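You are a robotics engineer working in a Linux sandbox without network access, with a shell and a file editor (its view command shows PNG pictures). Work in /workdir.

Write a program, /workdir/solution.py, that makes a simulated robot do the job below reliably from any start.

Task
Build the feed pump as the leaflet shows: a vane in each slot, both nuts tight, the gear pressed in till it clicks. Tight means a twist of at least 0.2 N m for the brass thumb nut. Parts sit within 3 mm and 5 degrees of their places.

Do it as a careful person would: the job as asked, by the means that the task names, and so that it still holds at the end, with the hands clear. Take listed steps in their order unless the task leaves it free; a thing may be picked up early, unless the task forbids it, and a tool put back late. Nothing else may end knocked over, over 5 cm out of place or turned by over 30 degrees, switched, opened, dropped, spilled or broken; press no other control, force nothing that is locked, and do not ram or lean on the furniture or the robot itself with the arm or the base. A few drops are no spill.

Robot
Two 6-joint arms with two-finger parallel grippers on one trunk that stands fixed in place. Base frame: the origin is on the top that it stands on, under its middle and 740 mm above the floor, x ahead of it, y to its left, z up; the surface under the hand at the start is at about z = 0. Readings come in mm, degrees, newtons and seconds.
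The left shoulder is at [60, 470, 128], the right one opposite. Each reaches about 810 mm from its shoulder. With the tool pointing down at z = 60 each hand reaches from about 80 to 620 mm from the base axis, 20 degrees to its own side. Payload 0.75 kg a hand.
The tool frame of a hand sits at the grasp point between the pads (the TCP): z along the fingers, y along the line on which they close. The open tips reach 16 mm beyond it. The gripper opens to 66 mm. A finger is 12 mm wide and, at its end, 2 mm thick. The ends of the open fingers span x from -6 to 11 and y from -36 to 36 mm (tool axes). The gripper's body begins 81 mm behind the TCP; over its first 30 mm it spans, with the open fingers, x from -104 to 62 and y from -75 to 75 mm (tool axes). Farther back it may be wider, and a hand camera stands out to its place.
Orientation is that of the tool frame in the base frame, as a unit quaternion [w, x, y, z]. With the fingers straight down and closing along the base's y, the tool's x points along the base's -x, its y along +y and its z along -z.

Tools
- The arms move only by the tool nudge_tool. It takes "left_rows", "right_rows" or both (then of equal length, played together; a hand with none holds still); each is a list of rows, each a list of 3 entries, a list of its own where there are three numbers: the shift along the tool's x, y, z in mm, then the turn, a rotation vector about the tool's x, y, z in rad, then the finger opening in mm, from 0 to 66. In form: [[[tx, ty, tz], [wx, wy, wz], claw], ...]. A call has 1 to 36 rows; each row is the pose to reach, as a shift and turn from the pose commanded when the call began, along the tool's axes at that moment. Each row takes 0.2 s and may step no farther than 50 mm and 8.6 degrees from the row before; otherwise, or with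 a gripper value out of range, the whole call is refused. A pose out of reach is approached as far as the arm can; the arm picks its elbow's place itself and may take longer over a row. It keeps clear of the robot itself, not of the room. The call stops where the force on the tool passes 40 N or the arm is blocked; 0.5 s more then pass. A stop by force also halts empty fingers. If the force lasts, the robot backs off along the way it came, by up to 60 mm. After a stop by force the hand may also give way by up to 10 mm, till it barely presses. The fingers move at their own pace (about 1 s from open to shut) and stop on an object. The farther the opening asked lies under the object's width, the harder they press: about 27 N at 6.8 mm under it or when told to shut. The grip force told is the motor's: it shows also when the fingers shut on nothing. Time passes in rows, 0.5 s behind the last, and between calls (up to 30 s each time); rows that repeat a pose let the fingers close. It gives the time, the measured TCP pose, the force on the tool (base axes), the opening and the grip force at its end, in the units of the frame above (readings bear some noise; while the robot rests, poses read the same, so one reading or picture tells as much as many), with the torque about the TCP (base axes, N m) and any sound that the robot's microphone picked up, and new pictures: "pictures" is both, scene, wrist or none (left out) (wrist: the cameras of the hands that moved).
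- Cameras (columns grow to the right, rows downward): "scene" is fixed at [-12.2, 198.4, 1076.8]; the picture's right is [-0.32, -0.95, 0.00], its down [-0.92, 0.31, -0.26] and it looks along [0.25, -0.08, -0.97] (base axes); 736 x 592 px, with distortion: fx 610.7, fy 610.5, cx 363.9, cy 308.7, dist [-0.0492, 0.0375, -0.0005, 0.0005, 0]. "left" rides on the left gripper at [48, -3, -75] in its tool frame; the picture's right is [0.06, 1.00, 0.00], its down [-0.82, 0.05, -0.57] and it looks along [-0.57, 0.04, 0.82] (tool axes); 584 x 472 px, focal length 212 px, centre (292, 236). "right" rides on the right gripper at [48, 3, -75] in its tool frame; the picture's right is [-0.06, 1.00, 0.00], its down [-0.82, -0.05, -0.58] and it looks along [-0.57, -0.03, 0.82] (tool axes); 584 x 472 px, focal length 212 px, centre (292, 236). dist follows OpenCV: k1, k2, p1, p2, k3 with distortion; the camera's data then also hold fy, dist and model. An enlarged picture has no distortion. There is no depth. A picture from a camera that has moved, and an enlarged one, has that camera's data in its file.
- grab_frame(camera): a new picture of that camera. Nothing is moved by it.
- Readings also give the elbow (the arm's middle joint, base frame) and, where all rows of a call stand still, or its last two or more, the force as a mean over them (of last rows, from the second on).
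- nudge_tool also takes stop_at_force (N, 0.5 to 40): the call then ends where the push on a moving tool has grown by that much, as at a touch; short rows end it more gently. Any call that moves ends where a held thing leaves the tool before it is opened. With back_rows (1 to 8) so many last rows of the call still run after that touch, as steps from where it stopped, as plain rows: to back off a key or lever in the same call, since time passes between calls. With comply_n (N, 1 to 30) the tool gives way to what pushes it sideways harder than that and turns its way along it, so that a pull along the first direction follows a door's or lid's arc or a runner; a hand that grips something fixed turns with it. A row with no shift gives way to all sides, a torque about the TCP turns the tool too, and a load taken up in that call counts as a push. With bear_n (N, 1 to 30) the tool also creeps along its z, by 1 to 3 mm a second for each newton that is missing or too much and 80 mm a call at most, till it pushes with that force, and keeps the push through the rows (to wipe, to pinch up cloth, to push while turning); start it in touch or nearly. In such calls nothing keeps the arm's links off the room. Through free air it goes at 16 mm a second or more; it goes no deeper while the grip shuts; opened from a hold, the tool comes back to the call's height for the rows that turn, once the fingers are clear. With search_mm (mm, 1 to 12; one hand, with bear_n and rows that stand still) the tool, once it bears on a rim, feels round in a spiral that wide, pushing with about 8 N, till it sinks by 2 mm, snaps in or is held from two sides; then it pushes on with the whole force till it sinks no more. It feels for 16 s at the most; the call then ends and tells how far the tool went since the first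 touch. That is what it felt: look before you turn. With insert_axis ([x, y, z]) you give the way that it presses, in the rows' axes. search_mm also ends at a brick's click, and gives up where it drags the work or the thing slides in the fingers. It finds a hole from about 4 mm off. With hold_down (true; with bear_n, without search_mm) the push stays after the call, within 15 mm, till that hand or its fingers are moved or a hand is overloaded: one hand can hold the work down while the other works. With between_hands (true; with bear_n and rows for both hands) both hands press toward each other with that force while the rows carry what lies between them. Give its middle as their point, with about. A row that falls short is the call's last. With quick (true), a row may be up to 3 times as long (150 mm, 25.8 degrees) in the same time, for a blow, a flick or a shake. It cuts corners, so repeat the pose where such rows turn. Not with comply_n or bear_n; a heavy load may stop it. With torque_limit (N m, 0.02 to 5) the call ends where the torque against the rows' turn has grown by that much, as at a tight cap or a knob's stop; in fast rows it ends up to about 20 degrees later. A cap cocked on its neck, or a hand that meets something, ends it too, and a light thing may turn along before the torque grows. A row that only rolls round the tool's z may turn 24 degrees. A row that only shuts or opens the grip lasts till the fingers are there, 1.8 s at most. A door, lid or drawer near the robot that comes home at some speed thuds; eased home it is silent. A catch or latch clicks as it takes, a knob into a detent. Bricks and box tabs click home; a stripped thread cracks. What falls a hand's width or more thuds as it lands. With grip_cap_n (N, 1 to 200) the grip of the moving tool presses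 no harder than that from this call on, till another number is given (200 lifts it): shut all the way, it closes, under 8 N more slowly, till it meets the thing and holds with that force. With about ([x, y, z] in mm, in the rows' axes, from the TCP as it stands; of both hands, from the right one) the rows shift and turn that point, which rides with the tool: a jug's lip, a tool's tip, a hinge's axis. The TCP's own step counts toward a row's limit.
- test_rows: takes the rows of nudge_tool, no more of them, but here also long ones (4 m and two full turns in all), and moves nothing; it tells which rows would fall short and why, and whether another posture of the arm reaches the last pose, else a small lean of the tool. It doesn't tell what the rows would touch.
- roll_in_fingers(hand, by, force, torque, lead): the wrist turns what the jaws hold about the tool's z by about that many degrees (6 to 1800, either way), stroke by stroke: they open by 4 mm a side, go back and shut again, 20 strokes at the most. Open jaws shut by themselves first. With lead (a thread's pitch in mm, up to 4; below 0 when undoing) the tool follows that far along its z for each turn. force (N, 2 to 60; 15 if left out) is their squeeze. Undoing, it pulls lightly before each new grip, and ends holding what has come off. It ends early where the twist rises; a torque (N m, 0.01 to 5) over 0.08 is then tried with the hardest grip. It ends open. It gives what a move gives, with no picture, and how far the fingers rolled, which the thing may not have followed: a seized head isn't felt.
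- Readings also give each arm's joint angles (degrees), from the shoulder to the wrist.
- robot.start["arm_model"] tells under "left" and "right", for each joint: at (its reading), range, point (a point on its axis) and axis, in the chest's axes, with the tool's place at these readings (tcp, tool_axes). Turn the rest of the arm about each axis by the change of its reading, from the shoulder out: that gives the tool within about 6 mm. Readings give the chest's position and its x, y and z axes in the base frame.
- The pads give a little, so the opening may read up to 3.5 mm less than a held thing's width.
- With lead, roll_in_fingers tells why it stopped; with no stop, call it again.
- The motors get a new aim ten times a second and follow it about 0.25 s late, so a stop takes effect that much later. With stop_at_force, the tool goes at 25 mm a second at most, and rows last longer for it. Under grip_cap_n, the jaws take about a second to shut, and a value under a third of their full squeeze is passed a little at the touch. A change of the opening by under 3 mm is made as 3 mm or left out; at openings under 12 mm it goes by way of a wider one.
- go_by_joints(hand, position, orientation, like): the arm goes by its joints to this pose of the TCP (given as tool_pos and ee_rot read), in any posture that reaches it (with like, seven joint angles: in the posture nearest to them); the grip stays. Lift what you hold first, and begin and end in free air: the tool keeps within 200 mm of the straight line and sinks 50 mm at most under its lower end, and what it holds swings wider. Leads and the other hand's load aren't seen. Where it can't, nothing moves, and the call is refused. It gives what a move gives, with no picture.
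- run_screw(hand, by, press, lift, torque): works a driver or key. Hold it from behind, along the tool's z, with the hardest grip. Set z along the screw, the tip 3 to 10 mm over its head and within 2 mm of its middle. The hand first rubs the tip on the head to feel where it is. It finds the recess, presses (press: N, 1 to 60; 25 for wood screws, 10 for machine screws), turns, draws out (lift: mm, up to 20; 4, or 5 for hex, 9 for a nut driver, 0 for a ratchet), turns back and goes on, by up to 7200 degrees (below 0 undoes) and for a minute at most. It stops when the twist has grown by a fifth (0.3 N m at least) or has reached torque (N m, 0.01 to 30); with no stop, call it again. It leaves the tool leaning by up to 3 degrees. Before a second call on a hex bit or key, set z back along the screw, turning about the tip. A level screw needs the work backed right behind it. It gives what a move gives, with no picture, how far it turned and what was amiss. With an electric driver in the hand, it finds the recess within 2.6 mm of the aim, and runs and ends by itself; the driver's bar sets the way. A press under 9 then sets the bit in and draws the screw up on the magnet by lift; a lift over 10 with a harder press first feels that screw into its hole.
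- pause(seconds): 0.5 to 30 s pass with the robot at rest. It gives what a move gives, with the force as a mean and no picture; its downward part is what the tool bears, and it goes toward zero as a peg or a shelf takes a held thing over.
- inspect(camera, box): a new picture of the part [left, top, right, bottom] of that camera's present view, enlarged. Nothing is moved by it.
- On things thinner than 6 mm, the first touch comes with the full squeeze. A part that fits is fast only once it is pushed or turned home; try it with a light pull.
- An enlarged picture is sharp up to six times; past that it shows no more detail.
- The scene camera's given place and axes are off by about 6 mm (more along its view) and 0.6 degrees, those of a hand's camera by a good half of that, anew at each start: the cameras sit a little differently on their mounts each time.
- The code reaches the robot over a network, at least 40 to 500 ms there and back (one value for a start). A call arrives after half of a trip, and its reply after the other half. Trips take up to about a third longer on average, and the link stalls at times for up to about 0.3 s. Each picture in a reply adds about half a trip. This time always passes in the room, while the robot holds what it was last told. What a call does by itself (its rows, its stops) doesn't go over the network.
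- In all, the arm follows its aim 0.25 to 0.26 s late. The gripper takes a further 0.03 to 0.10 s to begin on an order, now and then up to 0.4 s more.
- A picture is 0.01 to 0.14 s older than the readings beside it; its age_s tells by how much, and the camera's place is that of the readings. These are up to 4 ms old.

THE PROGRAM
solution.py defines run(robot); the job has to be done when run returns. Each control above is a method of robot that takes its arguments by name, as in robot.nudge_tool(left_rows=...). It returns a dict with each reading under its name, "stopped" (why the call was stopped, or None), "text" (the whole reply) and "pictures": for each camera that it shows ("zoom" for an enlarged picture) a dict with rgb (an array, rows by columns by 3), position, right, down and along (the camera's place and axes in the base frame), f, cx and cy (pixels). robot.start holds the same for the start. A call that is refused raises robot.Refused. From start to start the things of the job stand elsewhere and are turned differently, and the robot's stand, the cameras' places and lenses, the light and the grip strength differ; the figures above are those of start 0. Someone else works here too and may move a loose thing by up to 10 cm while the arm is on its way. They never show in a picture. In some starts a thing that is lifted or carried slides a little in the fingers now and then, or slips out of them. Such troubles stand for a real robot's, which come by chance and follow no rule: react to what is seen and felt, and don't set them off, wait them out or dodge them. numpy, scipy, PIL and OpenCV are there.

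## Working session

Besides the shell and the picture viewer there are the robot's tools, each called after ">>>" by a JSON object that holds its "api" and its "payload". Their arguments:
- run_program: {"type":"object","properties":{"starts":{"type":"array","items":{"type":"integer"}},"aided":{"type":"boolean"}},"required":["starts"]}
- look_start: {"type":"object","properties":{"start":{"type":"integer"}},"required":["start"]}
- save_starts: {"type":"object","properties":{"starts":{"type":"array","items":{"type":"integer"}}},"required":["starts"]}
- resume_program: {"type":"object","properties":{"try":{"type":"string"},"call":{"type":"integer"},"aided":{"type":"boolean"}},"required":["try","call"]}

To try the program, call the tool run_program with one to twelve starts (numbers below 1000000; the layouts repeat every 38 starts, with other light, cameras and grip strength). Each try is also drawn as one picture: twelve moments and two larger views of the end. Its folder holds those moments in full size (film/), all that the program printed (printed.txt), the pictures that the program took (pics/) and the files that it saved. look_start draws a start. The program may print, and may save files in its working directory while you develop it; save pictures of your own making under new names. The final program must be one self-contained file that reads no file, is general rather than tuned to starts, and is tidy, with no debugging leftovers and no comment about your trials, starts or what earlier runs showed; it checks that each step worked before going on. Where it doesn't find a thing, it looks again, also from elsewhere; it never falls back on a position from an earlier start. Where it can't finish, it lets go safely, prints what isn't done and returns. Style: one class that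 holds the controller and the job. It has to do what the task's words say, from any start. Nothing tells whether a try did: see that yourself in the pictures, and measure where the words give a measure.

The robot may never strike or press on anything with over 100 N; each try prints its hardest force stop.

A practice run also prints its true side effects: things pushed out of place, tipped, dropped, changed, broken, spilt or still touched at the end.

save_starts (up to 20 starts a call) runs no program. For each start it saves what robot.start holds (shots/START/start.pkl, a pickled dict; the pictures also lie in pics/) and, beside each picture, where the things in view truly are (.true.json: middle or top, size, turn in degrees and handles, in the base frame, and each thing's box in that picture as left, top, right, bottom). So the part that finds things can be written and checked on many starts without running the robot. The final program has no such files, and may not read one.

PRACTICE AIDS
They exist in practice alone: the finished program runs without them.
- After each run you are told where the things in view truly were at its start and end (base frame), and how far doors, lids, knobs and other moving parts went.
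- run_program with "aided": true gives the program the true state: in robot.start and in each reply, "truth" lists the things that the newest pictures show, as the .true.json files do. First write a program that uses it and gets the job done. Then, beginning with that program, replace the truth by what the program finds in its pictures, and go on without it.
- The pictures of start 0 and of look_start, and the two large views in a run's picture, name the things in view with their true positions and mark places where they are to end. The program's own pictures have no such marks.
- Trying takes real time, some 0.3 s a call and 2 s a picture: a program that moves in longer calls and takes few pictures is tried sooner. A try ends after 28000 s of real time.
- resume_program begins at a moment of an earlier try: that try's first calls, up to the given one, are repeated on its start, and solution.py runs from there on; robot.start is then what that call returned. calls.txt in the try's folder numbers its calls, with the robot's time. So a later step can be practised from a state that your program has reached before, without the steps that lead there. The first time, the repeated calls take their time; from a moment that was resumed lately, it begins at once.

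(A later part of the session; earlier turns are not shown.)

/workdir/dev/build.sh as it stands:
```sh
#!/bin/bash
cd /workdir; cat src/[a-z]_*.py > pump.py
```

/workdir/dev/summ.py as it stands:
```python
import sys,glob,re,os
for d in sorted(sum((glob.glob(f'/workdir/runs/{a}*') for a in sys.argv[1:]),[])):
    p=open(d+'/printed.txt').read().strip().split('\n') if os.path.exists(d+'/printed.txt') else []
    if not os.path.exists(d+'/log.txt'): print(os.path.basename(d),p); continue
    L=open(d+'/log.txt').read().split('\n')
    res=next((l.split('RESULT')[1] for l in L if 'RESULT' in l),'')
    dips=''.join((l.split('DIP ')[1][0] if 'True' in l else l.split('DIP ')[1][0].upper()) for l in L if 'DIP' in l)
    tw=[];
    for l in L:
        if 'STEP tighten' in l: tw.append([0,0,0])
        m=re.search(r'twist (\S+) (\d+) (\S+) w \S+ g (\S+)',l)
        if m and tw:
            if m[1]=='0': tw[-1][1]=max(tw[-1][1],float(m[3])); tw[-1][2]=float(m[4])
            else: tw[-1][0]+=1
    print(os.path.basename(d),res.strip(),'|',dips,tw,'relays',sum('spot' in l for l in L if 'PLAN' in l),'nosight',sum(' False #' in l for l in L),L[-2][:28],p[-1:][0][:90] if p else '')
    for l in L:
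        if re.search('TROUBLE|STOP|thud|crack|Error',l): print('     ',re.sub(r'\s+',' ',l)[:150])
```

>>> {"api": "run_program", "payload": {"starts": [232,242,243,244,245,246,247,248,249,250,251,252]}}

```text
start 232: the program ran to its end; ended at 1249 s after 731 calls; force stops 0; side effects: none; picture: runs/056_start232/film.png
truly, at the start (base frame, mm): feed pump block middle [321.0, 263.0, 41.0], turned 170.0 degrees; bronze wear plate middle [380.0, 401.0, 15.0], turned -62.0 degrees; pump liner middle [261.0, 395.0, 10.0], turned 172.0 degrees; pump rotor middle [425.0, 123.0, 20.0], turned -117.0 degrees; pump vane middle [329.0, -98.0, 10.0], turned -70.0 degrees; pump vane middle [226.0, -85.0, 10.0], turned 164.0 degrees; pump vane middle [461.0, -1.0, 10.0], turned -92.0 degrees; pump vane middle [102.0, 224.0, 10.0], turned 34.0 degrees; pump cover middle [203.0, 133.0, 5.0], turned -31.0 degrees; brass thumb nut middle [303.0, 165.0, 8.0], turned -13.0 degrees; brass thumb nut middle [343.0, 115.0, 8.0], turned 43.0 degrees; drive gear middle [402.0, -152.0, 21.0], turned -22.0 degrees; vane rack middle [290.0, 0.0, 6.0], turned -90.0 degrees; shaft rack middle [370.0, 0.0, 13.0], turned -90.0 degrees; plate rest middle [380.0, 401.0, 6.0], turned -62.0 degrees; leaflet middle [615.0, 198.0, 133.0], turned -96.0 degrees
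truly, at the end (base frame, mm): feed pump block middle [321.0, 264.0, 41.0], turned 170.0 degrees; bronze wear plate middle [321.0, 263.0, 35.0], turned 170.0 degrees; pump liner middle [321.0, 264.0, 47.0], turned 169.0 degrees; pump rotor middle [324.0, 263.0, 37.0], turned -99.0 degrees; pump vane middle [321.0, 249.0, 47.0], turned -99.0 degrees; pump vane middle [308.0, 266.0, 47.0], turned -10.0 degrees; pump cover middle [321.0, 264.0, 62.0], turned 169.0 degrees; brass thumb nut middle [284.0, 270.0, 74.0], turned -21.0 degrees; brass thumb nut middle [357.0, 257.0, 74.0], turned 35.0 degrees; drive gear middle [324.0, 263.0, 64.0], turned -4.0 degrees; sooty nozzle middle [275.0, -600.0, 121.0], turned -90.0 degrees; scrap tray middle [275.0, -415.0, 13.0], turned -90.0 degrees; plate rest middle [380.0, 401.0, 6.0], turned -62.0 degrees; leaflet middle [569.0, -600.0, 133.0], turned -90.0 degrees; new nozzle middle [275.0, -750.0, 27.0], turned -90.0 degrees
The pump is built.

start 242: the program ran to its end; ended at 1252 s after 667 calls; force stops 0; side effects: none; picture: runs/056_start242/film.png
truly, at the start (base frame, mm): feed pump block middle [257.0, 171.0, 41.0], turned -20.0 degrees; bronze wear plate middle [414.0, 324.0, 15.0], turned -85.0 degrees; pump liner middle [86.0, 303.0, 10.0], turned 55.0 degrees; pump rotor middle [397.0, 163.0, 20.0], turned 24.0 degrees; pump vane middle [236.0, -184.0, 10.0], turned 139.0 degrees; pump vane middle [319.0, 259.0, 10.0], turned 53.0 degrees; pump vane middle [180.0, 73.0, 10.0], turned 148.0 degrees; pump vane middle [371.0, 49.0, 10.0], turned 108.0 degrees; pump cover middle [241.0, 334.0, 5.0], turned 38.0 degrees; brass thumb nut middle [194.0, -112.0, 8.0], turned -154.0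 degrees; brass thumb nut middle [125.0, 168.0, 8.0], turned -68.0 degrees; drive gear middle [221.0, 21.0, 21.0], turned 17.0 degrees; scrap tray middle [275.0, -465.0, 13.0], turned -90.0 degrees; leaflet middle [569.0, -650.0, 133.0], turned -90.0 degrees; plate rest middle [414.0, 324.0, 6.0], turned -85.0 degrees; leaflet middle [615.0, 125.0, 133.0], turned -74.0 degrees
truly, at the end (base frame, mm): feed pump block middle [257.0, 171.0, 41.0], turned -20.0 degrees; bronze wear plate middle [257.0, 171.0, 35.0], turned -20.0 degrees; pump liner middle [258.0, 171.0, 47.0], turned -21.0 degrees; pump rotor middle [254.0, 172.0, 37.0], turned -22.0 degrees; pump vane middle [249.0, 158.0, 47.0], turned 69.0 degrees; pump vane middle [240.0, 177.0, 47.0], turned 160.0 degrees; pump vane middle [268.0, 166.0, 47.0], turned 159.0 degrees; pump cover middle [257.0, 170.0, 62.0], turned -20.0 degrees; brass thumb nut middle [223.0, 184.0, 74.0], turned 164.0 degrees; brass thumb nut middle [292.0, 158.0, 74.0], turned -56.0 degrees; drive gear middle [254.0, 172.0, 64.0], turned 29.0 degrees; sooty nozzle middle [275.0, -650.0, 121.0], turned -90.0 degrees; scrap tray middle [275.0, -465.0, 13.0], turned -90.0 degrees; leaflet middle [569.0, -650.0, 133.0], turned -90.0 degrees; plate rest middle [414.0, 324.0, 6.0], turned -85.0 degrees; new nozzle middle [275.0, -800.0, 27.0], turned -90.0 degrees
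Setback: the liner is not where it was
The pump is built.

start 243: the program ran to its end; ended at 1356 s after 812 calls; force stops 0; side effects: none; picture: runs/056_start243/film.png
truly, at the start (base frame, mm): feed pump block middle [228.0, 163.0, 41.0], turned -179.0 degrees; bronze wear plate middle [389.0, 231.0, 15.0], turned -66.0 degrees; pump liner middle [241.0, 283.0, 10.0], turned 142.0 degrees; pump rotor middle [96.0, -67.0, 20.0], turned 57.0 degrees; pump vane middle [155.0, -40.0, 10.0], turned 119.0 degrees; pump vane middle [345.0, 51.0, 10.0], turned 96.0 degrees; pump vane middle [334.0, -45.0, 10.0], turned 91.0 degrees; pump vane middle [241.0, -6.0, 10.0], turned 89.0 degrees; pump cover middle [96.0, 84.0, 5.0], turned -83.0 degrees; brass thumb nut middle [224.0, 35.0, 8.0], turned -35.0 degrees; brass thumb nut middle [338.0, -259.0, 8.0], turned -105.0 degrees; drive gear middle [444.0, -118.0, 21.0], turned -109.0 degrees; shaft rack middle [370.0, -150.0, 13.0], turned -90.0 degrees; vane rack middle [290.0, -150.0, 6.0], turned -90.0 degrees; plate rest middle [389.0, 231.0, 6.0], turned -66.0 degrees; leaflet middle [606.0, 9.0, 133.0], turned -93.0 degrees
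truly, at the end (base frame, mm): feed pump block middle [229.0, 164.0, 41.0], turned -179.0 degrees; bronze wear plate middle [228.0, 164.0, 35.0], turned -179.0 degrees; pump liner middle [229.0, 163.0, 47.0], turned -179.0 degrees; pump vane middle [247.0, 163.0, 47.0], turned -180.0 degrees; pump vane middle [217.0, 163.0, 47.0], turned 1.0 degrees; pump vane middle [231.0, 180.0, 47.0], turned 92.0 degrees; pump cover middle [229.0, 163.0, 62.0], turned -180.0 degrees; brass thumb nut middle [266.0, 164.0, 74.0], turned -122.0 degrees; brass thumb nut middle [192.0, 163.0, 74.0], turned -128.0 degrees; drive gear middle [232.0, 163.0, 64.0], turned -142.0 degrees; scrap tray middle [275.0, -565.0, 13.0], turned -90.0 degrees; vane rack middle [290.0, -150.0, 6.0], turned -90.0 degrees; shaft rack middle [370.0, -150.0, 13.0], turned -90.0 degrees
The pump is built.

start 244: the program ran to its end; ended at 1319 s after 784 calls; force stops 0; side effects: none; picture: runs/056_start244/film.png
truly, at the start (base frame, mm): feed pump block middle [268.0, 207.0, 41.0], turned -104.0 degrees; bronze wear plate middle [386.0, 426.0, 15.0], turned -95.0 degrees; pump liner middle [419.0, 152.0, 10.0], turned 123.0 degrees; pump rotor middle [55.0, 108.0, 20.0], turned 100.0 degrees; pump vane middle [178.0, 255.0, 10.0], turned 18.0 degrees; pump vane middle [191.0, 228.0, 10.0], turned 85.0 degrees; pump vane middle [398.0, 315.0, 10.0], turned -129.0 degrees; pump vane middle [426.0, 3.0, 10.0], turned 55.0 degrees; pump cover middle [268.0, 419.0, 5.0], turned 96.0 degrees; brass thumb nut middle [238.0, -147.0, 8.0], turned 157.0 degrees; brass thumb nut middle [498.0, -46.0, 8.0], turned -44.0 degrees; drive gear middle [184.0, 20.0, 21.0], turned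 142.0 degrees; scrap tray middle [275.0, -415.0, 13.0], turned -90.0 degrees; leaflet middle [569.0, -600.0, 133.0], turned -90.0 degrees; plate rest middle [386.0, 426.0, 6.0], turned -95.0 degrees; leaflet middle [599.0, 258.0, 133.0], turned -91.0 degrees
truly, at the end (base frame, mm): feed pump block middle [268.0, 207.0, 41.0], turned -104.0 degrees; bronze wear plate middle [268.0, 206.0, 35.0], turned -104.0 degrees; pump liner middle [268.0, 207.0, 47.0], turned 76.0 degrees; pump vane middle [265.0, 195.0, 47.0], turned -106.0 degrees; pump vane middle [284.0, 206.0, 47.0], turned 165.0 degrees; pump vane middle [254.0, 213.0, 47.0], turned 165.0 degrees; pump vane middle [272.0, 224.0, 47.0], turned -102.0 degrees; pump cover middle [268.0, 207.0, 62.0], turned -104.0 degrees; brass thumb nut middle [277.0, 243.0, 74.0], turned 107.0 degrees; brass thumb nut middle [259.0, 171.0, 74.0], turned -93.0 degrees; drive gear middle [268.0, 210.0, 64.0], turned 152.0 degrees; sooty nozzle middle [275.0, -600.0, 121.0], turned -90.0 degrees; scrap tray middle [275.0, -415.0, 13.0], turned -90.0 degrees; plate rest middle [386.0, 426.0, 6.0], turned -95.0 degrees; leaflet middle [569.0, -600.0, 133.0], turned -90.0 degrees; new nozzle middle [275.0, -750.0, 27.0], turned -90.0 degrees
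Setback: the gear slipped out
The pump is built.

start 245: the program ran to its end; ended at 1073 s after 580 calls; force stops 0; side effects: none; picture: runs/056_start245/film.png
truly, at the start (base frame, mm): feed pump block middle [190.0, 36.0, 41.0], turned 103.0 degrees; bronze wear plate middle [412.0, 308.0, 15.0], turned -75.0 degrees; pump liner middle [281.0, 281.0, 10.0], turned -93.0 degrees; pump rotor middle [290.0, 96.0, 20.0], turned -53.0 degrees; pump vane middle [417.0, 141.0, 10.0], turned -153.0 degrees; pump vane middle [375.0, 128.0, 10.0], turned -139.0 degrees; pump vane middle [280.0, -213.0, 10.0], turned 129.0 degrees; pump vane middle [418.0, 96.0, 10.0], turned 66.0 degrees; pump cover middle [124.0, 221.0, 5.0], turned 147.0 degrees; brass thumb nut middle [328.0, 15.0, 8.0], turned -3.0 degrees; brass thumb nut middle [66.0, -58.0, 8.0], turned 71.0 degrees; drive gear middle [301.0, 175.0, 21.0], turned -28.0 degrees; shaft rack middle [370.0, -100.0, 13.0], turned -90.0 degrees; vane rack middle [290.0, -100.0, 6.0], turned -90.0 degrees; plate rest middle [412.0, 308.0, 6.0], turned -75.0 degrees; leaflet middle [613.0, 182.0, 133.0], turned -100.0 degrees
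truly, at the end (base frame, mm): feed pump block middle [190.0, 36.0, 41.0], turned 103.0 degrees; bronze wear plate middle [190.0, 36.0, 35.0], turned 103.0 degrees; pump liner middle [190.0, 36.0, 47.0], turned -77.0 degrees; pump rotor middle [191.0, 33.0, 37.0], turned 11.0 degrees; pump vane middle [188.0, 47.0, 47.0], turned 102.0 degrees; pump vane middle [175.0, 30.0, 47.0], turned 11.0 degrees; pump vane middle [193.0, 18.0, 47.0], turned 103.0 degrees; pump cover middle [191.0, 35.0, 62.0], turned 103.0 degrees; brass thumb nut middle [198.0, 0.0, 74.0], turned -38.0 degrees; brass thumb nut middle [182.0, 72.0, 74.0], turned -123.0 degrees; drive gear middle [191.0, 33.0, 64.0], turned -52.0 degrees; scrap tray middle [275.0, -515.0, 13.0], turned -90.0 degrees; sooty nozzle middle [275.0, -700.0, 121.0], turned -90.0 degrees; leaflet middle [569.0, -700.0, 133.0], turned -90.0 degrees; plate rest middle [412.0, 308.0, 6.0], turned -75.0 degrees
The pump is built.

start 246: the program ran to its end; ended at 1110 s after 631 calls; force stops 0; side effects: none; picture: runs/056_start246/film.png
truly, at the start (base frame, mm): feed pump block middle [271.0, 39.0, 41.0], turned 74.0 degrees; bronze wear plate middle [408.0, 199.0, 15.0], turned -73.0 degrees; pump liner middle [286.0, 263.0, 10.0], turned -33.0 degrees; pump rotor middle [76.0, -163.0, 20.0], turned -123.0 degrees; pump vane middle [247.0, -88.0, 10.0], turned 41.0 degrees; pump vane middle [388.0, 84.0, 10.0], turned 103.0 degrees; pump vane middle [361.0, -3.0, 10.0], turned 104.0 degrees; pump vane middle [483.0, -33.0, 10.0], turned -7.0 degrees; pump cover middle [145.0, 296.0, 5.0], turned 132.0 degrees; brass thumb nut middle [344.0, -321.0, 8.0], turned -51.0 degrees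; brass thumb nut middle [397.0, 22.0, 8.0], turned 10.0 degrees; drive gear middle [144.0, -138.0, 21.0], turned -78.0 degrees; shaft rack middle [370.0, -150.0, 13.0], turned -90.0 degrees; vane rack middle [290.0, -150.0, 6.0], turned -90.0 degrees; plate rest middle [408.0, 199.0, 6.0], turned -73.0 degrees; leaflet middle [619.0, 118.0, 133.0], turned -85.0 degrees
truly, at the end (base frame, mm): feed pump block middle [271.0, 39.0, 41.0], turned 74.0 degrees; bronze wear plate middle [271.0, 38.0, 35.0], turned 74.0 degrees; pump liner middle [272.0, 39.0, 47.0], turned -106.0 degrees; pump vane middle [255.0, 41.0, 47.0], turned 165.0 degrees; pump vane middle [266.0, 22.0, 47.0], turned 74.0 degrees; pump vane middle [275.0, 50.0, 47.0], turned 74.0 degrees; pump vane middle [285.0, 32.0, 47.0], turned -16.0 degrees; pump cover middle [271.0, 38.0, 62.0], turned 74.0 degrees; brass thumb nut middle [261.0, 3.0, 74.0], turned 155.0 degrees; brass thumb nut middle [281.0, 75.0, 74.0], turned -40.0 degrees; drive gear middle [271.0, 36.0, 64.0], turned -91.0 degrees; scrap tray middle [275.0, -565.0, 13.0], turned -90.0 degrees; vane rack middle [290.0, -150.0, 6.0], turned -90.0 degrees; shaft rack middle [370.0, -150.0, 13.0], turned -90.0 degrees
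Setback: the vane is not where it was
The pump is built.

start 247: the program ran to its end; ended at 1174 s after 590 calls; force stops 0; side effects: none; picture: runs/056_start247/film.png
truly, at the start (base frame, mm): feed pump block middle [332.0, 38.0, 41.0], turned 124.0 degrees; bronze wear plate middle [459.0, 225.0, 15.0], turned -105.0 degrees; pump liner middle [288.0, 291.0, 10.0], turned -117.0 degrees; pump rotor middle [148.0, -3.0, 20.0], turned -94.0 degrees; pump vane middle [179.0, -58.0, 10.0], turned -61.0 degrees; pump vane middle [442.0, 105.0, 10.0], turned -72.0 degrees; pump vane middle [472.0, -73.0, 10.0], turned -135.0 degrees; pump vane middle [431.0, 19.0, 10.0], turned 147.0 degrees; pump cover middle [121.0, 308.0, 5.0], turned 55.0 degrees; brass thumb nut middle [137.0, -291.0, 8.0], turned 170.0 degrees; brass thumb nut middle [261.0, -320.0, 8.0], turned 21.0 degrees; drive gear middle [448.0, -127.0, 21.0], turned 49.0 degrees; shaft rack middle [370.0, -150.0, 13.0], turned -90.0 degrees; plate rest middle [459.0, 225.0, 6.0], turned -105.0 degrees; vane rack middle [290.0, -150.0, 6.0], turned -90.0 degrees; leaflet middle [627.0, 36.0, 133.0], turned -94.0 degrees
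truly, at the end (base frame, mm): feed pump block middle [331.0, 39.0, 41.0], turned 123.0 degrees; bronze wear plate middle [331.0, 40.0, 35.0], turned 123.0 degrees; pump liner middle [331.0, 40.0, 47.0], turned -57.0 degrees; pump vane middle [325.0, 49.0, 47.0], turned -57.0 degrees; pump vane middle [320.0, 29.0, 47.0], turned 36.0 degrees; pump cover middle [331.0, 40.0, 62.0], turned 123.0 degrees; brass thumb nut middle [352.0, 8.0, 74.0], turned 149.0 degrees; brass thumb nut middle [311.0, 70.0, 74.0], turned -54.0 degrees; drive gear middle [333.0, 37.0, 64.0], turned 106.0 degrees; scrap tray middle [275.0, -565.0, 13.0], turned -90.0 degrees; vane rack middle [290.0, -150.0, 6.0], turned -90.0 degrees; shaft rack middle [370.0, -150.0, 13.0], turned -90.0 degrees
The pump is built.

start 248: the program ran to its end; ended at 1338 s after 686 calls; force stops 0; side effects: none; picture: runs/056_start248/film.png
truly, at the start (base frame, mm): feed pump block middle [196.0, 80.0, 41.0], turned 55.0 degrees; bronze wear plate middle [300.0, 260.0, 15.0], turned -98.0 degrees; pump liner middle [346.0, 96.0, 10.0], turned -177.0 degrees; pump rotor middle [490.0, -134.0, 20.0], turned 55.0 degrees; pump vane middle [167.0, -112.0, 10.0], turned 109.0 degrees; pump vane middle [363.0, -2.0, 10.0], turned -88.0 degrees; pump vane middle [305.0, -36.0, 10.0], turned 50.0 degrees; pump vane middle [99.0, -80.0, 10.0], turned -92.0 degrees; pump cover middle [60.0, 256.0, 5.0], turned 87.0 degrees; brass thumb nut middle [228.0, -51.0, 8.0], turned -166.0 degrees; brass thumb nut middle [425.0, -310.0, 8.0], turned -166.0 degrees; drive gear middle [27.0, -178.0, 21.0], turned 12.0 degrees; shaft rack middle [370.0, -150.0, 13.0], turned -90.0 degrees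; vane rack middle [290.0, -150.0, 6.0], turned -90.0 degrees; plate rest middle [300.0, 260.0, 6.0], turned -98.0 degrees; leaflet middle [589.0, 148.0, 133.0], turned -80.0 degrees
truly, at the end (base frame, mm): feed pump block middle [196.0, 80.0, 41.0], turned 54.0 degrees; bronze wear plate middle [196.0, 80.0, 35.0], turned 53.0 degrees; pump liner middle [197.0, 80.0, 47.0], turned 53.0 degrees; pump vane middle [183.0, 86.0, 47.0], turned 144.0 degrees; pump vane middle [207.0, 68.0, 47.0], turned -37.0 degrees; pump cover middle [195.0, 80.0, 62.0], turned 53.0 degrees; brass thumb nut middle [218.0, 110.0, 74.0], turned 104.0 degrees; brass thumb nut middle [174.0, 50.0, 74.0], turned -138.0 degrees; drive gear middle [194.0, 77.0, 64.0], turned 8.0 degrees; scrap tray middle [275.0, -565.0, 13.0], turned -90.0 degrees; vane rack middle [290.0, -150.0, 6.0], turned -90.0 degrees; shaft rack middle [370.0, -150.0, 13.0], turned -90.0 degrees; plate rest middle [300.0, 260.0, 6.0], turned -98.0 degrees
The pump is built.

start 249: the program ran to its end; ended at 1278 s after 662 calls; force stops 0; side effects: none; picture: runs/056_start249/film.png
truly, at the start (base frame, mm): feed pump block middle [247.0, 341.0, 41.0], turned 52.0 degrees; bronze wear plate middle [428.0, 390.0, 15.0], turned -122.0 degrees; pump liner middle [401.0, 252.0, 10.0], turned -58.0 degrees; pump rotor middle [159.0, -10.0, 20.0], turned 69.0 degrees; pump vane middle [98.0, 355.0, 10.0], turned -162.0 degrees; pump vane middle [358.0, -84.0, 10.0], turned -79.0 degrees; pump vane middle [331.0, -114.0, 10.0], turned 75.0 degrees; pump vane middle [460.0, 122.0, 10.0], turned -31.0 degrees; pump cover middle [314.0, 536.0, 5.0], turned 150.0 degrees; brass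 thumb nut middle [119.0, 146.0, 8.0], turned 74.0 degrees; drive gear middle [225.0, -44.0, 21.0], turned -142.0 degrees; vane rack middle [290.0, 50.0, 6.0], turned -90.0 degrees; shaft rack middle [370.0, 50.0, 13.0], turned -90.0 degrees; plate rest middle [428.0, 390.0, 6.0], turned -122.0 degrees; leaflet middle [612.0, 278.0, 133.0], turned -84.0 degrees; scrap tray middle [275.0, -365.0, 13.0], turned -90.0 degrees
truly, at the end (base frame, mm): feed pump block middle [247.0, 342.0, 41.0], turned 52.0 degrees; bronze wear plate middle [248.0, 342.0, 35.0], turned 51.0 degrees; pump liner middle [247.0, 341.0, 47.0], turned 52.0 degrees; pump vane middle [234.0, 349.0, 47.0], turned 141.0 degrees; pump vane middle [256.0, 352.0, 47.0], turned -131.0 degrees; pump cover middle [247.0, 342.0, 62.0], turned 52.0 degrees; brass thumb nut middle [224.0, 313.0, 74.0], turned 100.0 degrees; brass thumb nut middle [270.0, 371.0, 74.0], turned -67.0 degrees; drive gear middle [245.0, 339.0, 64.0], turned 27.0 degrees; sooty nozzle middle [275.0, -550.0, 121.0], turned -90.0 degrees; scrap tray middle [275.0, -365.0, 13.0], turned -90.0 degrees; leaflet middle [569.0, -550.0, 133.0], turned -90.0 degrees; new nozzle middle [275.0, -700.0, 27.0], turned -90.0 degrees; plate rest middle [428.0, 391.0, 6.0], turned -122.0 degrees
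Setback: the liner is not where it was
The pump is built.

start 250: the program ran to its end; ended at 1460 s after 697 calls; force stops 0; side effects: none; picture: runs/056_start250/film.png
truly, at the start (base frame, mm): feed pump block middle [361.0, 130.0, 41.0], turned 175.0 degrees; bronze wear plate middle [378.0, 253.0, 15.0], turned -82.0 degrees; pump liner middle [271.0, 314.0, 10.0], turned 11.0 degrees; pump rotor middle [331.0, 33.0, 20.0], turned -40.0 degrees; pump vane middle [212.0, -102.0, 10.0], turned 176.0 degrees; pump vane middle [211.0, 96.0, 10.0], turned 52.0 degrees; pump vane middle [233.0, -153.0, 10.0], turned -17.0 degrees; pump vane middle [229.0, 2.0, 10.0], turned 103.0 degrees; pump cover middle [113.0, -56.0, 5.0], turned -44.0 degrees; brass thumb nut middle [240.0, -35.0, 8.0], turned -80.0 degrees; brass thumb nut middle [331.0, -270.0, 8.0], turned 81.0 degrees; drive gear middle [196.0, -212.0, 21.0], turned 142.0 degrees; shaft rack middle [370.0, -150.0, 13.0], turned -90.0 degrees; vane rack middle [290.0, -150.0, 6.0], turned -90.0 degrees; plate rest middle [378.0, 253.0, 6.0], turned -82.0 degrees; leaflet middle [615.0, 38.0, 133.0], turned -102.0 degrees
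truly, at the end (base frame, mm): feed pump block middle [360.0, 130.0, 41.0], turned 175.0 degrees; bronze wear plate middle [361.0, 130.0, 35.0], turned 174.0 degrees; pump liner middle [361.0, 131.0, 47.0], turned -6.0 degrees; pump rotor middle [364.0, 130.0, 37.0], turned -5.0 degrees; pump vane middle [348.0, 131.0, 47.0], turned 174.0 degrees; pump vane middle [378.0, 129.0, 47.0], turned 176.0 degrees; pump cover middle [361.0, 130.0, 62.0], turned 174.0 degrees; brass thumb nut middle [397.0, 127.0, 74.0], turned -98.0 degrees; brass thumb nut middle [324.0, 134.0, 74.0], turned 119.0 degrees; drive gear middle [364.0, 130.0, 64.0], turned 163.0 degrees; scrap tray middle [275.0, -565.0, 13.0], turned -90.0 degrees; vane rack middle [290.0, -150.0, 6.0], turned -90.0 degrees; shaft rack middle [370.0, -150.0, 13.0], turned -90.0 degrees
The pump is built.

start 251: the program ran to its end; ended at 1142 s after 697 calls; force stops 0; side effects: none; picture: runs/056_start251/film.png
truly, at the start (base frame, mm): feed pump block middle [334.0, 86.0, 41.0], turned -95.0 degrees; bronze wear plate middle [334.0, 245.0, 15.0], turned -88.0 degrees; pump liner middle [201.0, 343.0, 10.0], turned 31.0 degrees; pump rotor middle [439.0, -216.0, 20.0], turned -77.0 degrees; pump vane middle [132.0, -92.0, 10.0], turned 0.0 degrees; pump vane middle [431.0, -23.0, 10.0], turned 135.0 degrees; pump vane middle [250.0, -46.0, 10.0], turned -11.0 degrees; pump vane middle [436.0, 6.0, 10.0], turned 16.0 degrees; pump cover middle [93.0, 112.0, 5.0], turned -141.0 degrees; brass thumb nut middle [254.0, 172.0, 8.0], turned 82.0 degrees; brass thumb nut middle [217.0, -107.0, 8.0], turned 70.0 degrees; drive gear middle [438.0, 158.0, 21.0], turned 68.0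 degrees; shaft rack middle [370.0, -150.0, 13.0], turned -90.0 degrees; vane rack middle [290.0, -150.0, 6.0], turned -90.0 degrees; plate rest middle [334.0, 245.0, 6.0], turned -88.0 degrees; leaflet middle [617.0, -23.0, 133.0], turned -89.0 degrees
truly, at the end (base frame, mm): feed pump block middle [335.0, 86.0, 41.0], turned -97.0 degrees; bronze wear plate middle [335.0, 85.0, 35.0], turned -97.0 degrees; pump liner middle [335.0, 86.0, 47.0], turned -97.0 degrees; pump rotor middle [336.0, 89.0, 37.0], turned -8.0 degrees; pump vane middle [338.0, 103.0, 47.0], turned 82.0 degrees; pump vane middle [322.0, 91.0, 47.0], turned 170.0 degrees; pump cover middle [336.0, 85.0, 62.0], turned -97.0 degrees; brass thumb nut middle [331.0, 49.0, 74.0], turned 46.0 degrees; brass thumb nut middle [340.0, 123.0, 74.0], turned 91.0 degrees; drive gear middle [336.0, 89.0, 64.0], turned 53.0 degrees; scrap tray middle [275.0, -565.0, 13.0], turned -90.0 degrees; vane rack middle [290.0, -150.0, 6.0], turned -90.0 degrees; shaft rack middle [370.0, -150.0, 13.0], turned -90.0 degrees
The pump is built.

start 252: the program ran to its end; ended at 1309 s after 760 calls; force stops 0; side effects: none; picture: runs/056_start252/film.png
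truly, at the start (base frame, mm): feed pump block middle [335.0, 131.0, 41.0], turned 127.0 degrees; bronze wear plate middle [360.0, 294.0, 15.0], turned -109.0 degrees; pump liner middle [224.0, 363.0, 10.0], turned -121.0 degrees; pump rotor middle [166.0, -175.0, 20.0], turned 106.0 degrees; pump vane middle [341.0, 0.0, 10.0], turned 142.0 degrees; pump vane middle [214.0, 120.0, 10.0], turned -89.0 degrees; pump vane middle [296.0, 7.0, 10.0], turned 103.0 degrees; pump vane middle [434.0, -161.0, 10.0], turned 58.0 degrees; pump cover middle [151.0, 240.0, 5.0], turned -147.0 degrees; brass thumb nut middle [175.0, 11.0, 8.0], turned -43.0 degrees; brass thumb nut middle [552.0, -112.0, 8.0], turned 116.0 degrees; drive gear middle [116.0, -8.0, 21.0], turned 33.0 degrees; shaft rack middle [370.0, -100.0, 13.0], turned -90.0 degrees; vane rack middle [290.0, -100.0, 6.0], turned -90.0 degrees; plate rest middle [360.0, 294.0, 6.0], turned -109.0 degrees; leaflet middle [561.0, 198.0, 133.0], turned -93.0 degrees
truly, at the end (base frame, mm): feed pump block middle [336.0, 131.0, 41.0], turned 126.0 degrees; bronze wear plate middle [336.0, 131.0, 35.0], turned 126.0 degrees; pump liner middle [336.0, 131.0, 47.0], turned -54.0 degrees; pump vane middle [349.0, 137.0, 47.0], turned -145.0 degrees; pump vane middle [328.0, 142.0, 47.0], turned -54.0 degrees; pump vane middle [346.0, 116.0, 47.0], turned 126.0 degrees; pump vane middle [324.0, 119.0, 47.0], turned 35.0 degrees; pump cover middle [336.0, 130.0, 62.0], turned 126.0 degrees; brass thumb nut middle [358.0, 101.0, 74.0], turned -35.0 degrees; brass thumb nut middle [314.0, 161.0, 74.0], turned 133.0 degrees; drive gear middle [337.0, 128.0, 64.0], turned -20.0 degrees; scrap tray middle [275.0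, -515.0, 13.0], turned -90.0 degrees; sooty nozzle middle [275.0, -700.0, 121.0], turned -90.0 degrees; leaflet middle [569.0, -700.0, 133.0], turned -90.0 degrees; plate rest middle [360.0, 294.0, 6.0], turned -109.0 degrees
The pump is built.
```

```bash
cd /workdir && bash dev/build.sh && python dev/names.py pump dbg | grep -v -E "top|unused local"; awk 'length>120' pump.py; wc -l pump.py; diff -rq src src_056; python dev/summ.py 056 | head -60
```

```text
1994 pump.py
056_start232 layout 4 err 7.4 11.0  red [array([0.12, 0.12, 0.13]), array([0.14, 0.14, 0.14])] | plrvvvvcnng [[31, 0.32, 27.6], [32, 0.33, 27.8]] relays 3 nosight 3 [731 t1249 r1589] END The pump is built.
056_start242 layout 14 err 7.2 9.3  red [array([0.1 , 0.11, 0.12]), array([0.09, 0.1 , 0.12])] | plrvvvvcnng [[29, 0.32, 25.9], [39, 0.29, 26.0]] relays 1 nosight 8 [667 t1252 r1660] END The pump is built.
      [120 t218 r246] TROUBLE RuntimeError('the liner is not where it was')
056_start243 layout 15 err 3.7 5.4  red [array([0.13, 0.13, 0.14]), array([0.11, 0.12, 0.14])] | plrvvvvcnng [[39, 0.28, 28.0], [40, 0.28, 28.0]] relays 3 nosight 4 [812 t1356 r1839] END The pump is built.
056_start244 layout 16 err 7.7 15.6  red [array([0.08, 0.08, 0.1 ]), array([0.08, 0.09, 0.09])] | plrvvvvcnng [[36, 0.28, 23.6], [32, 0.28, 22.9]] relays 2 nosight 4 [784 t1319 r1757] END The pump is built.
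       STOP 732 nudge_tool stopped in row 7 (left hand): the held thing left the tool; the commanded pose is now the measured one
      [732 t1242 r1658] TROUBLE RuntimeError('the gear slipped out')
056_start245 layout 17 err 6.3 8.5  red [array([0.07, 0.07, 0.08]), array([0.12, 0.12, 0.14])] | plrvvvvcnng [[29, 0.33, 32.3], [33, 0.38, 32.8]] relays 0 nosight 3 [580 t1072 r1367] END The pump is built.
056_start246 layout 18 err 6.4 10.1 MISS vane [483.0, -33.0, 10.0] 130 red [array([0.06, 0.06, 0.07]), array([0.09, 0.09, 0.09])] | plrvvvvcnng [[39, 0.32, 32.9], [30, 0.36, 33.2]] relays 0 nosight 6 [631 t1110 r1349] END The pump is built.
      [258 t424 r426] TROUBLE RuntimeError('the vane is not where it was')
056_start247 layout 19 err 3.2 4.6  red [array([0.06, 0.07, 0.07]), array([0.08, 0.09, 0.11])] | plrvvvvcnng [[31, 0.32, 29.7], [32, 0.32, 30.1]] relays 0 nosight 5 [590 t1174 r1404] END The pump is built.
056_start248 layout 20 err 6.3 8.3  red [array([0.09, 0.09, 0.1 ]), array([0.12, 0.12, 0.13])] | plrvvvvcnng [[35, 0.32, 32.7], [32, 0.35, 33.1]] relays 0 nosight 5 [686 t1338 r1761] END The pump is built.
056_start249 layout 21 err 10.8 15.5  red [array([0.07, 0.07, 0.08]), array([0.02, 0.02, 0.02])] | plrvvvvcnng [[29, 0.31, 32.6], [27, 0.32, 32.6]] relays 2 nosight 5 [662 t1278 r1520] END The pump is built.
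      [115 t222 r248] TROUBLE RuntimeError('the liner is not where it was')
056_start250 layout 22 err 2.0 4.2  red [array([0.09, 0.1 , 0.1 ]), array([0.06, 0.07, 0.08])] | plrvvvvcnng [[31, 0.33, 32.9], [29, 0.33, 32.5]] relays 4 nosight 3 [697 t1460 r1663] END The pump is built.
056_start251 layout 23 err 4.9 6.3  red [array([0.1 , 0.11, 0.12]), array([0.07, 0.08, 0.1 ])] | plrvvvvcnng [[33, 0.26, 26.4], [38, 0.3, 26.2]] relays 1 nosight 4 [697 t1142 r1590] END The pump is built.
056_start252 layout 24 err 6.2 8.0  red [array([0.04, 0.04, 0.05]), array([0.05, 0.06, 0.06])] | plrvvvvcnng [[35, 0.31, 29.2], [36, 0.32, 28.6]] relays 3 nosight 4 [760 t1308 r1748] END The pump is built.
```

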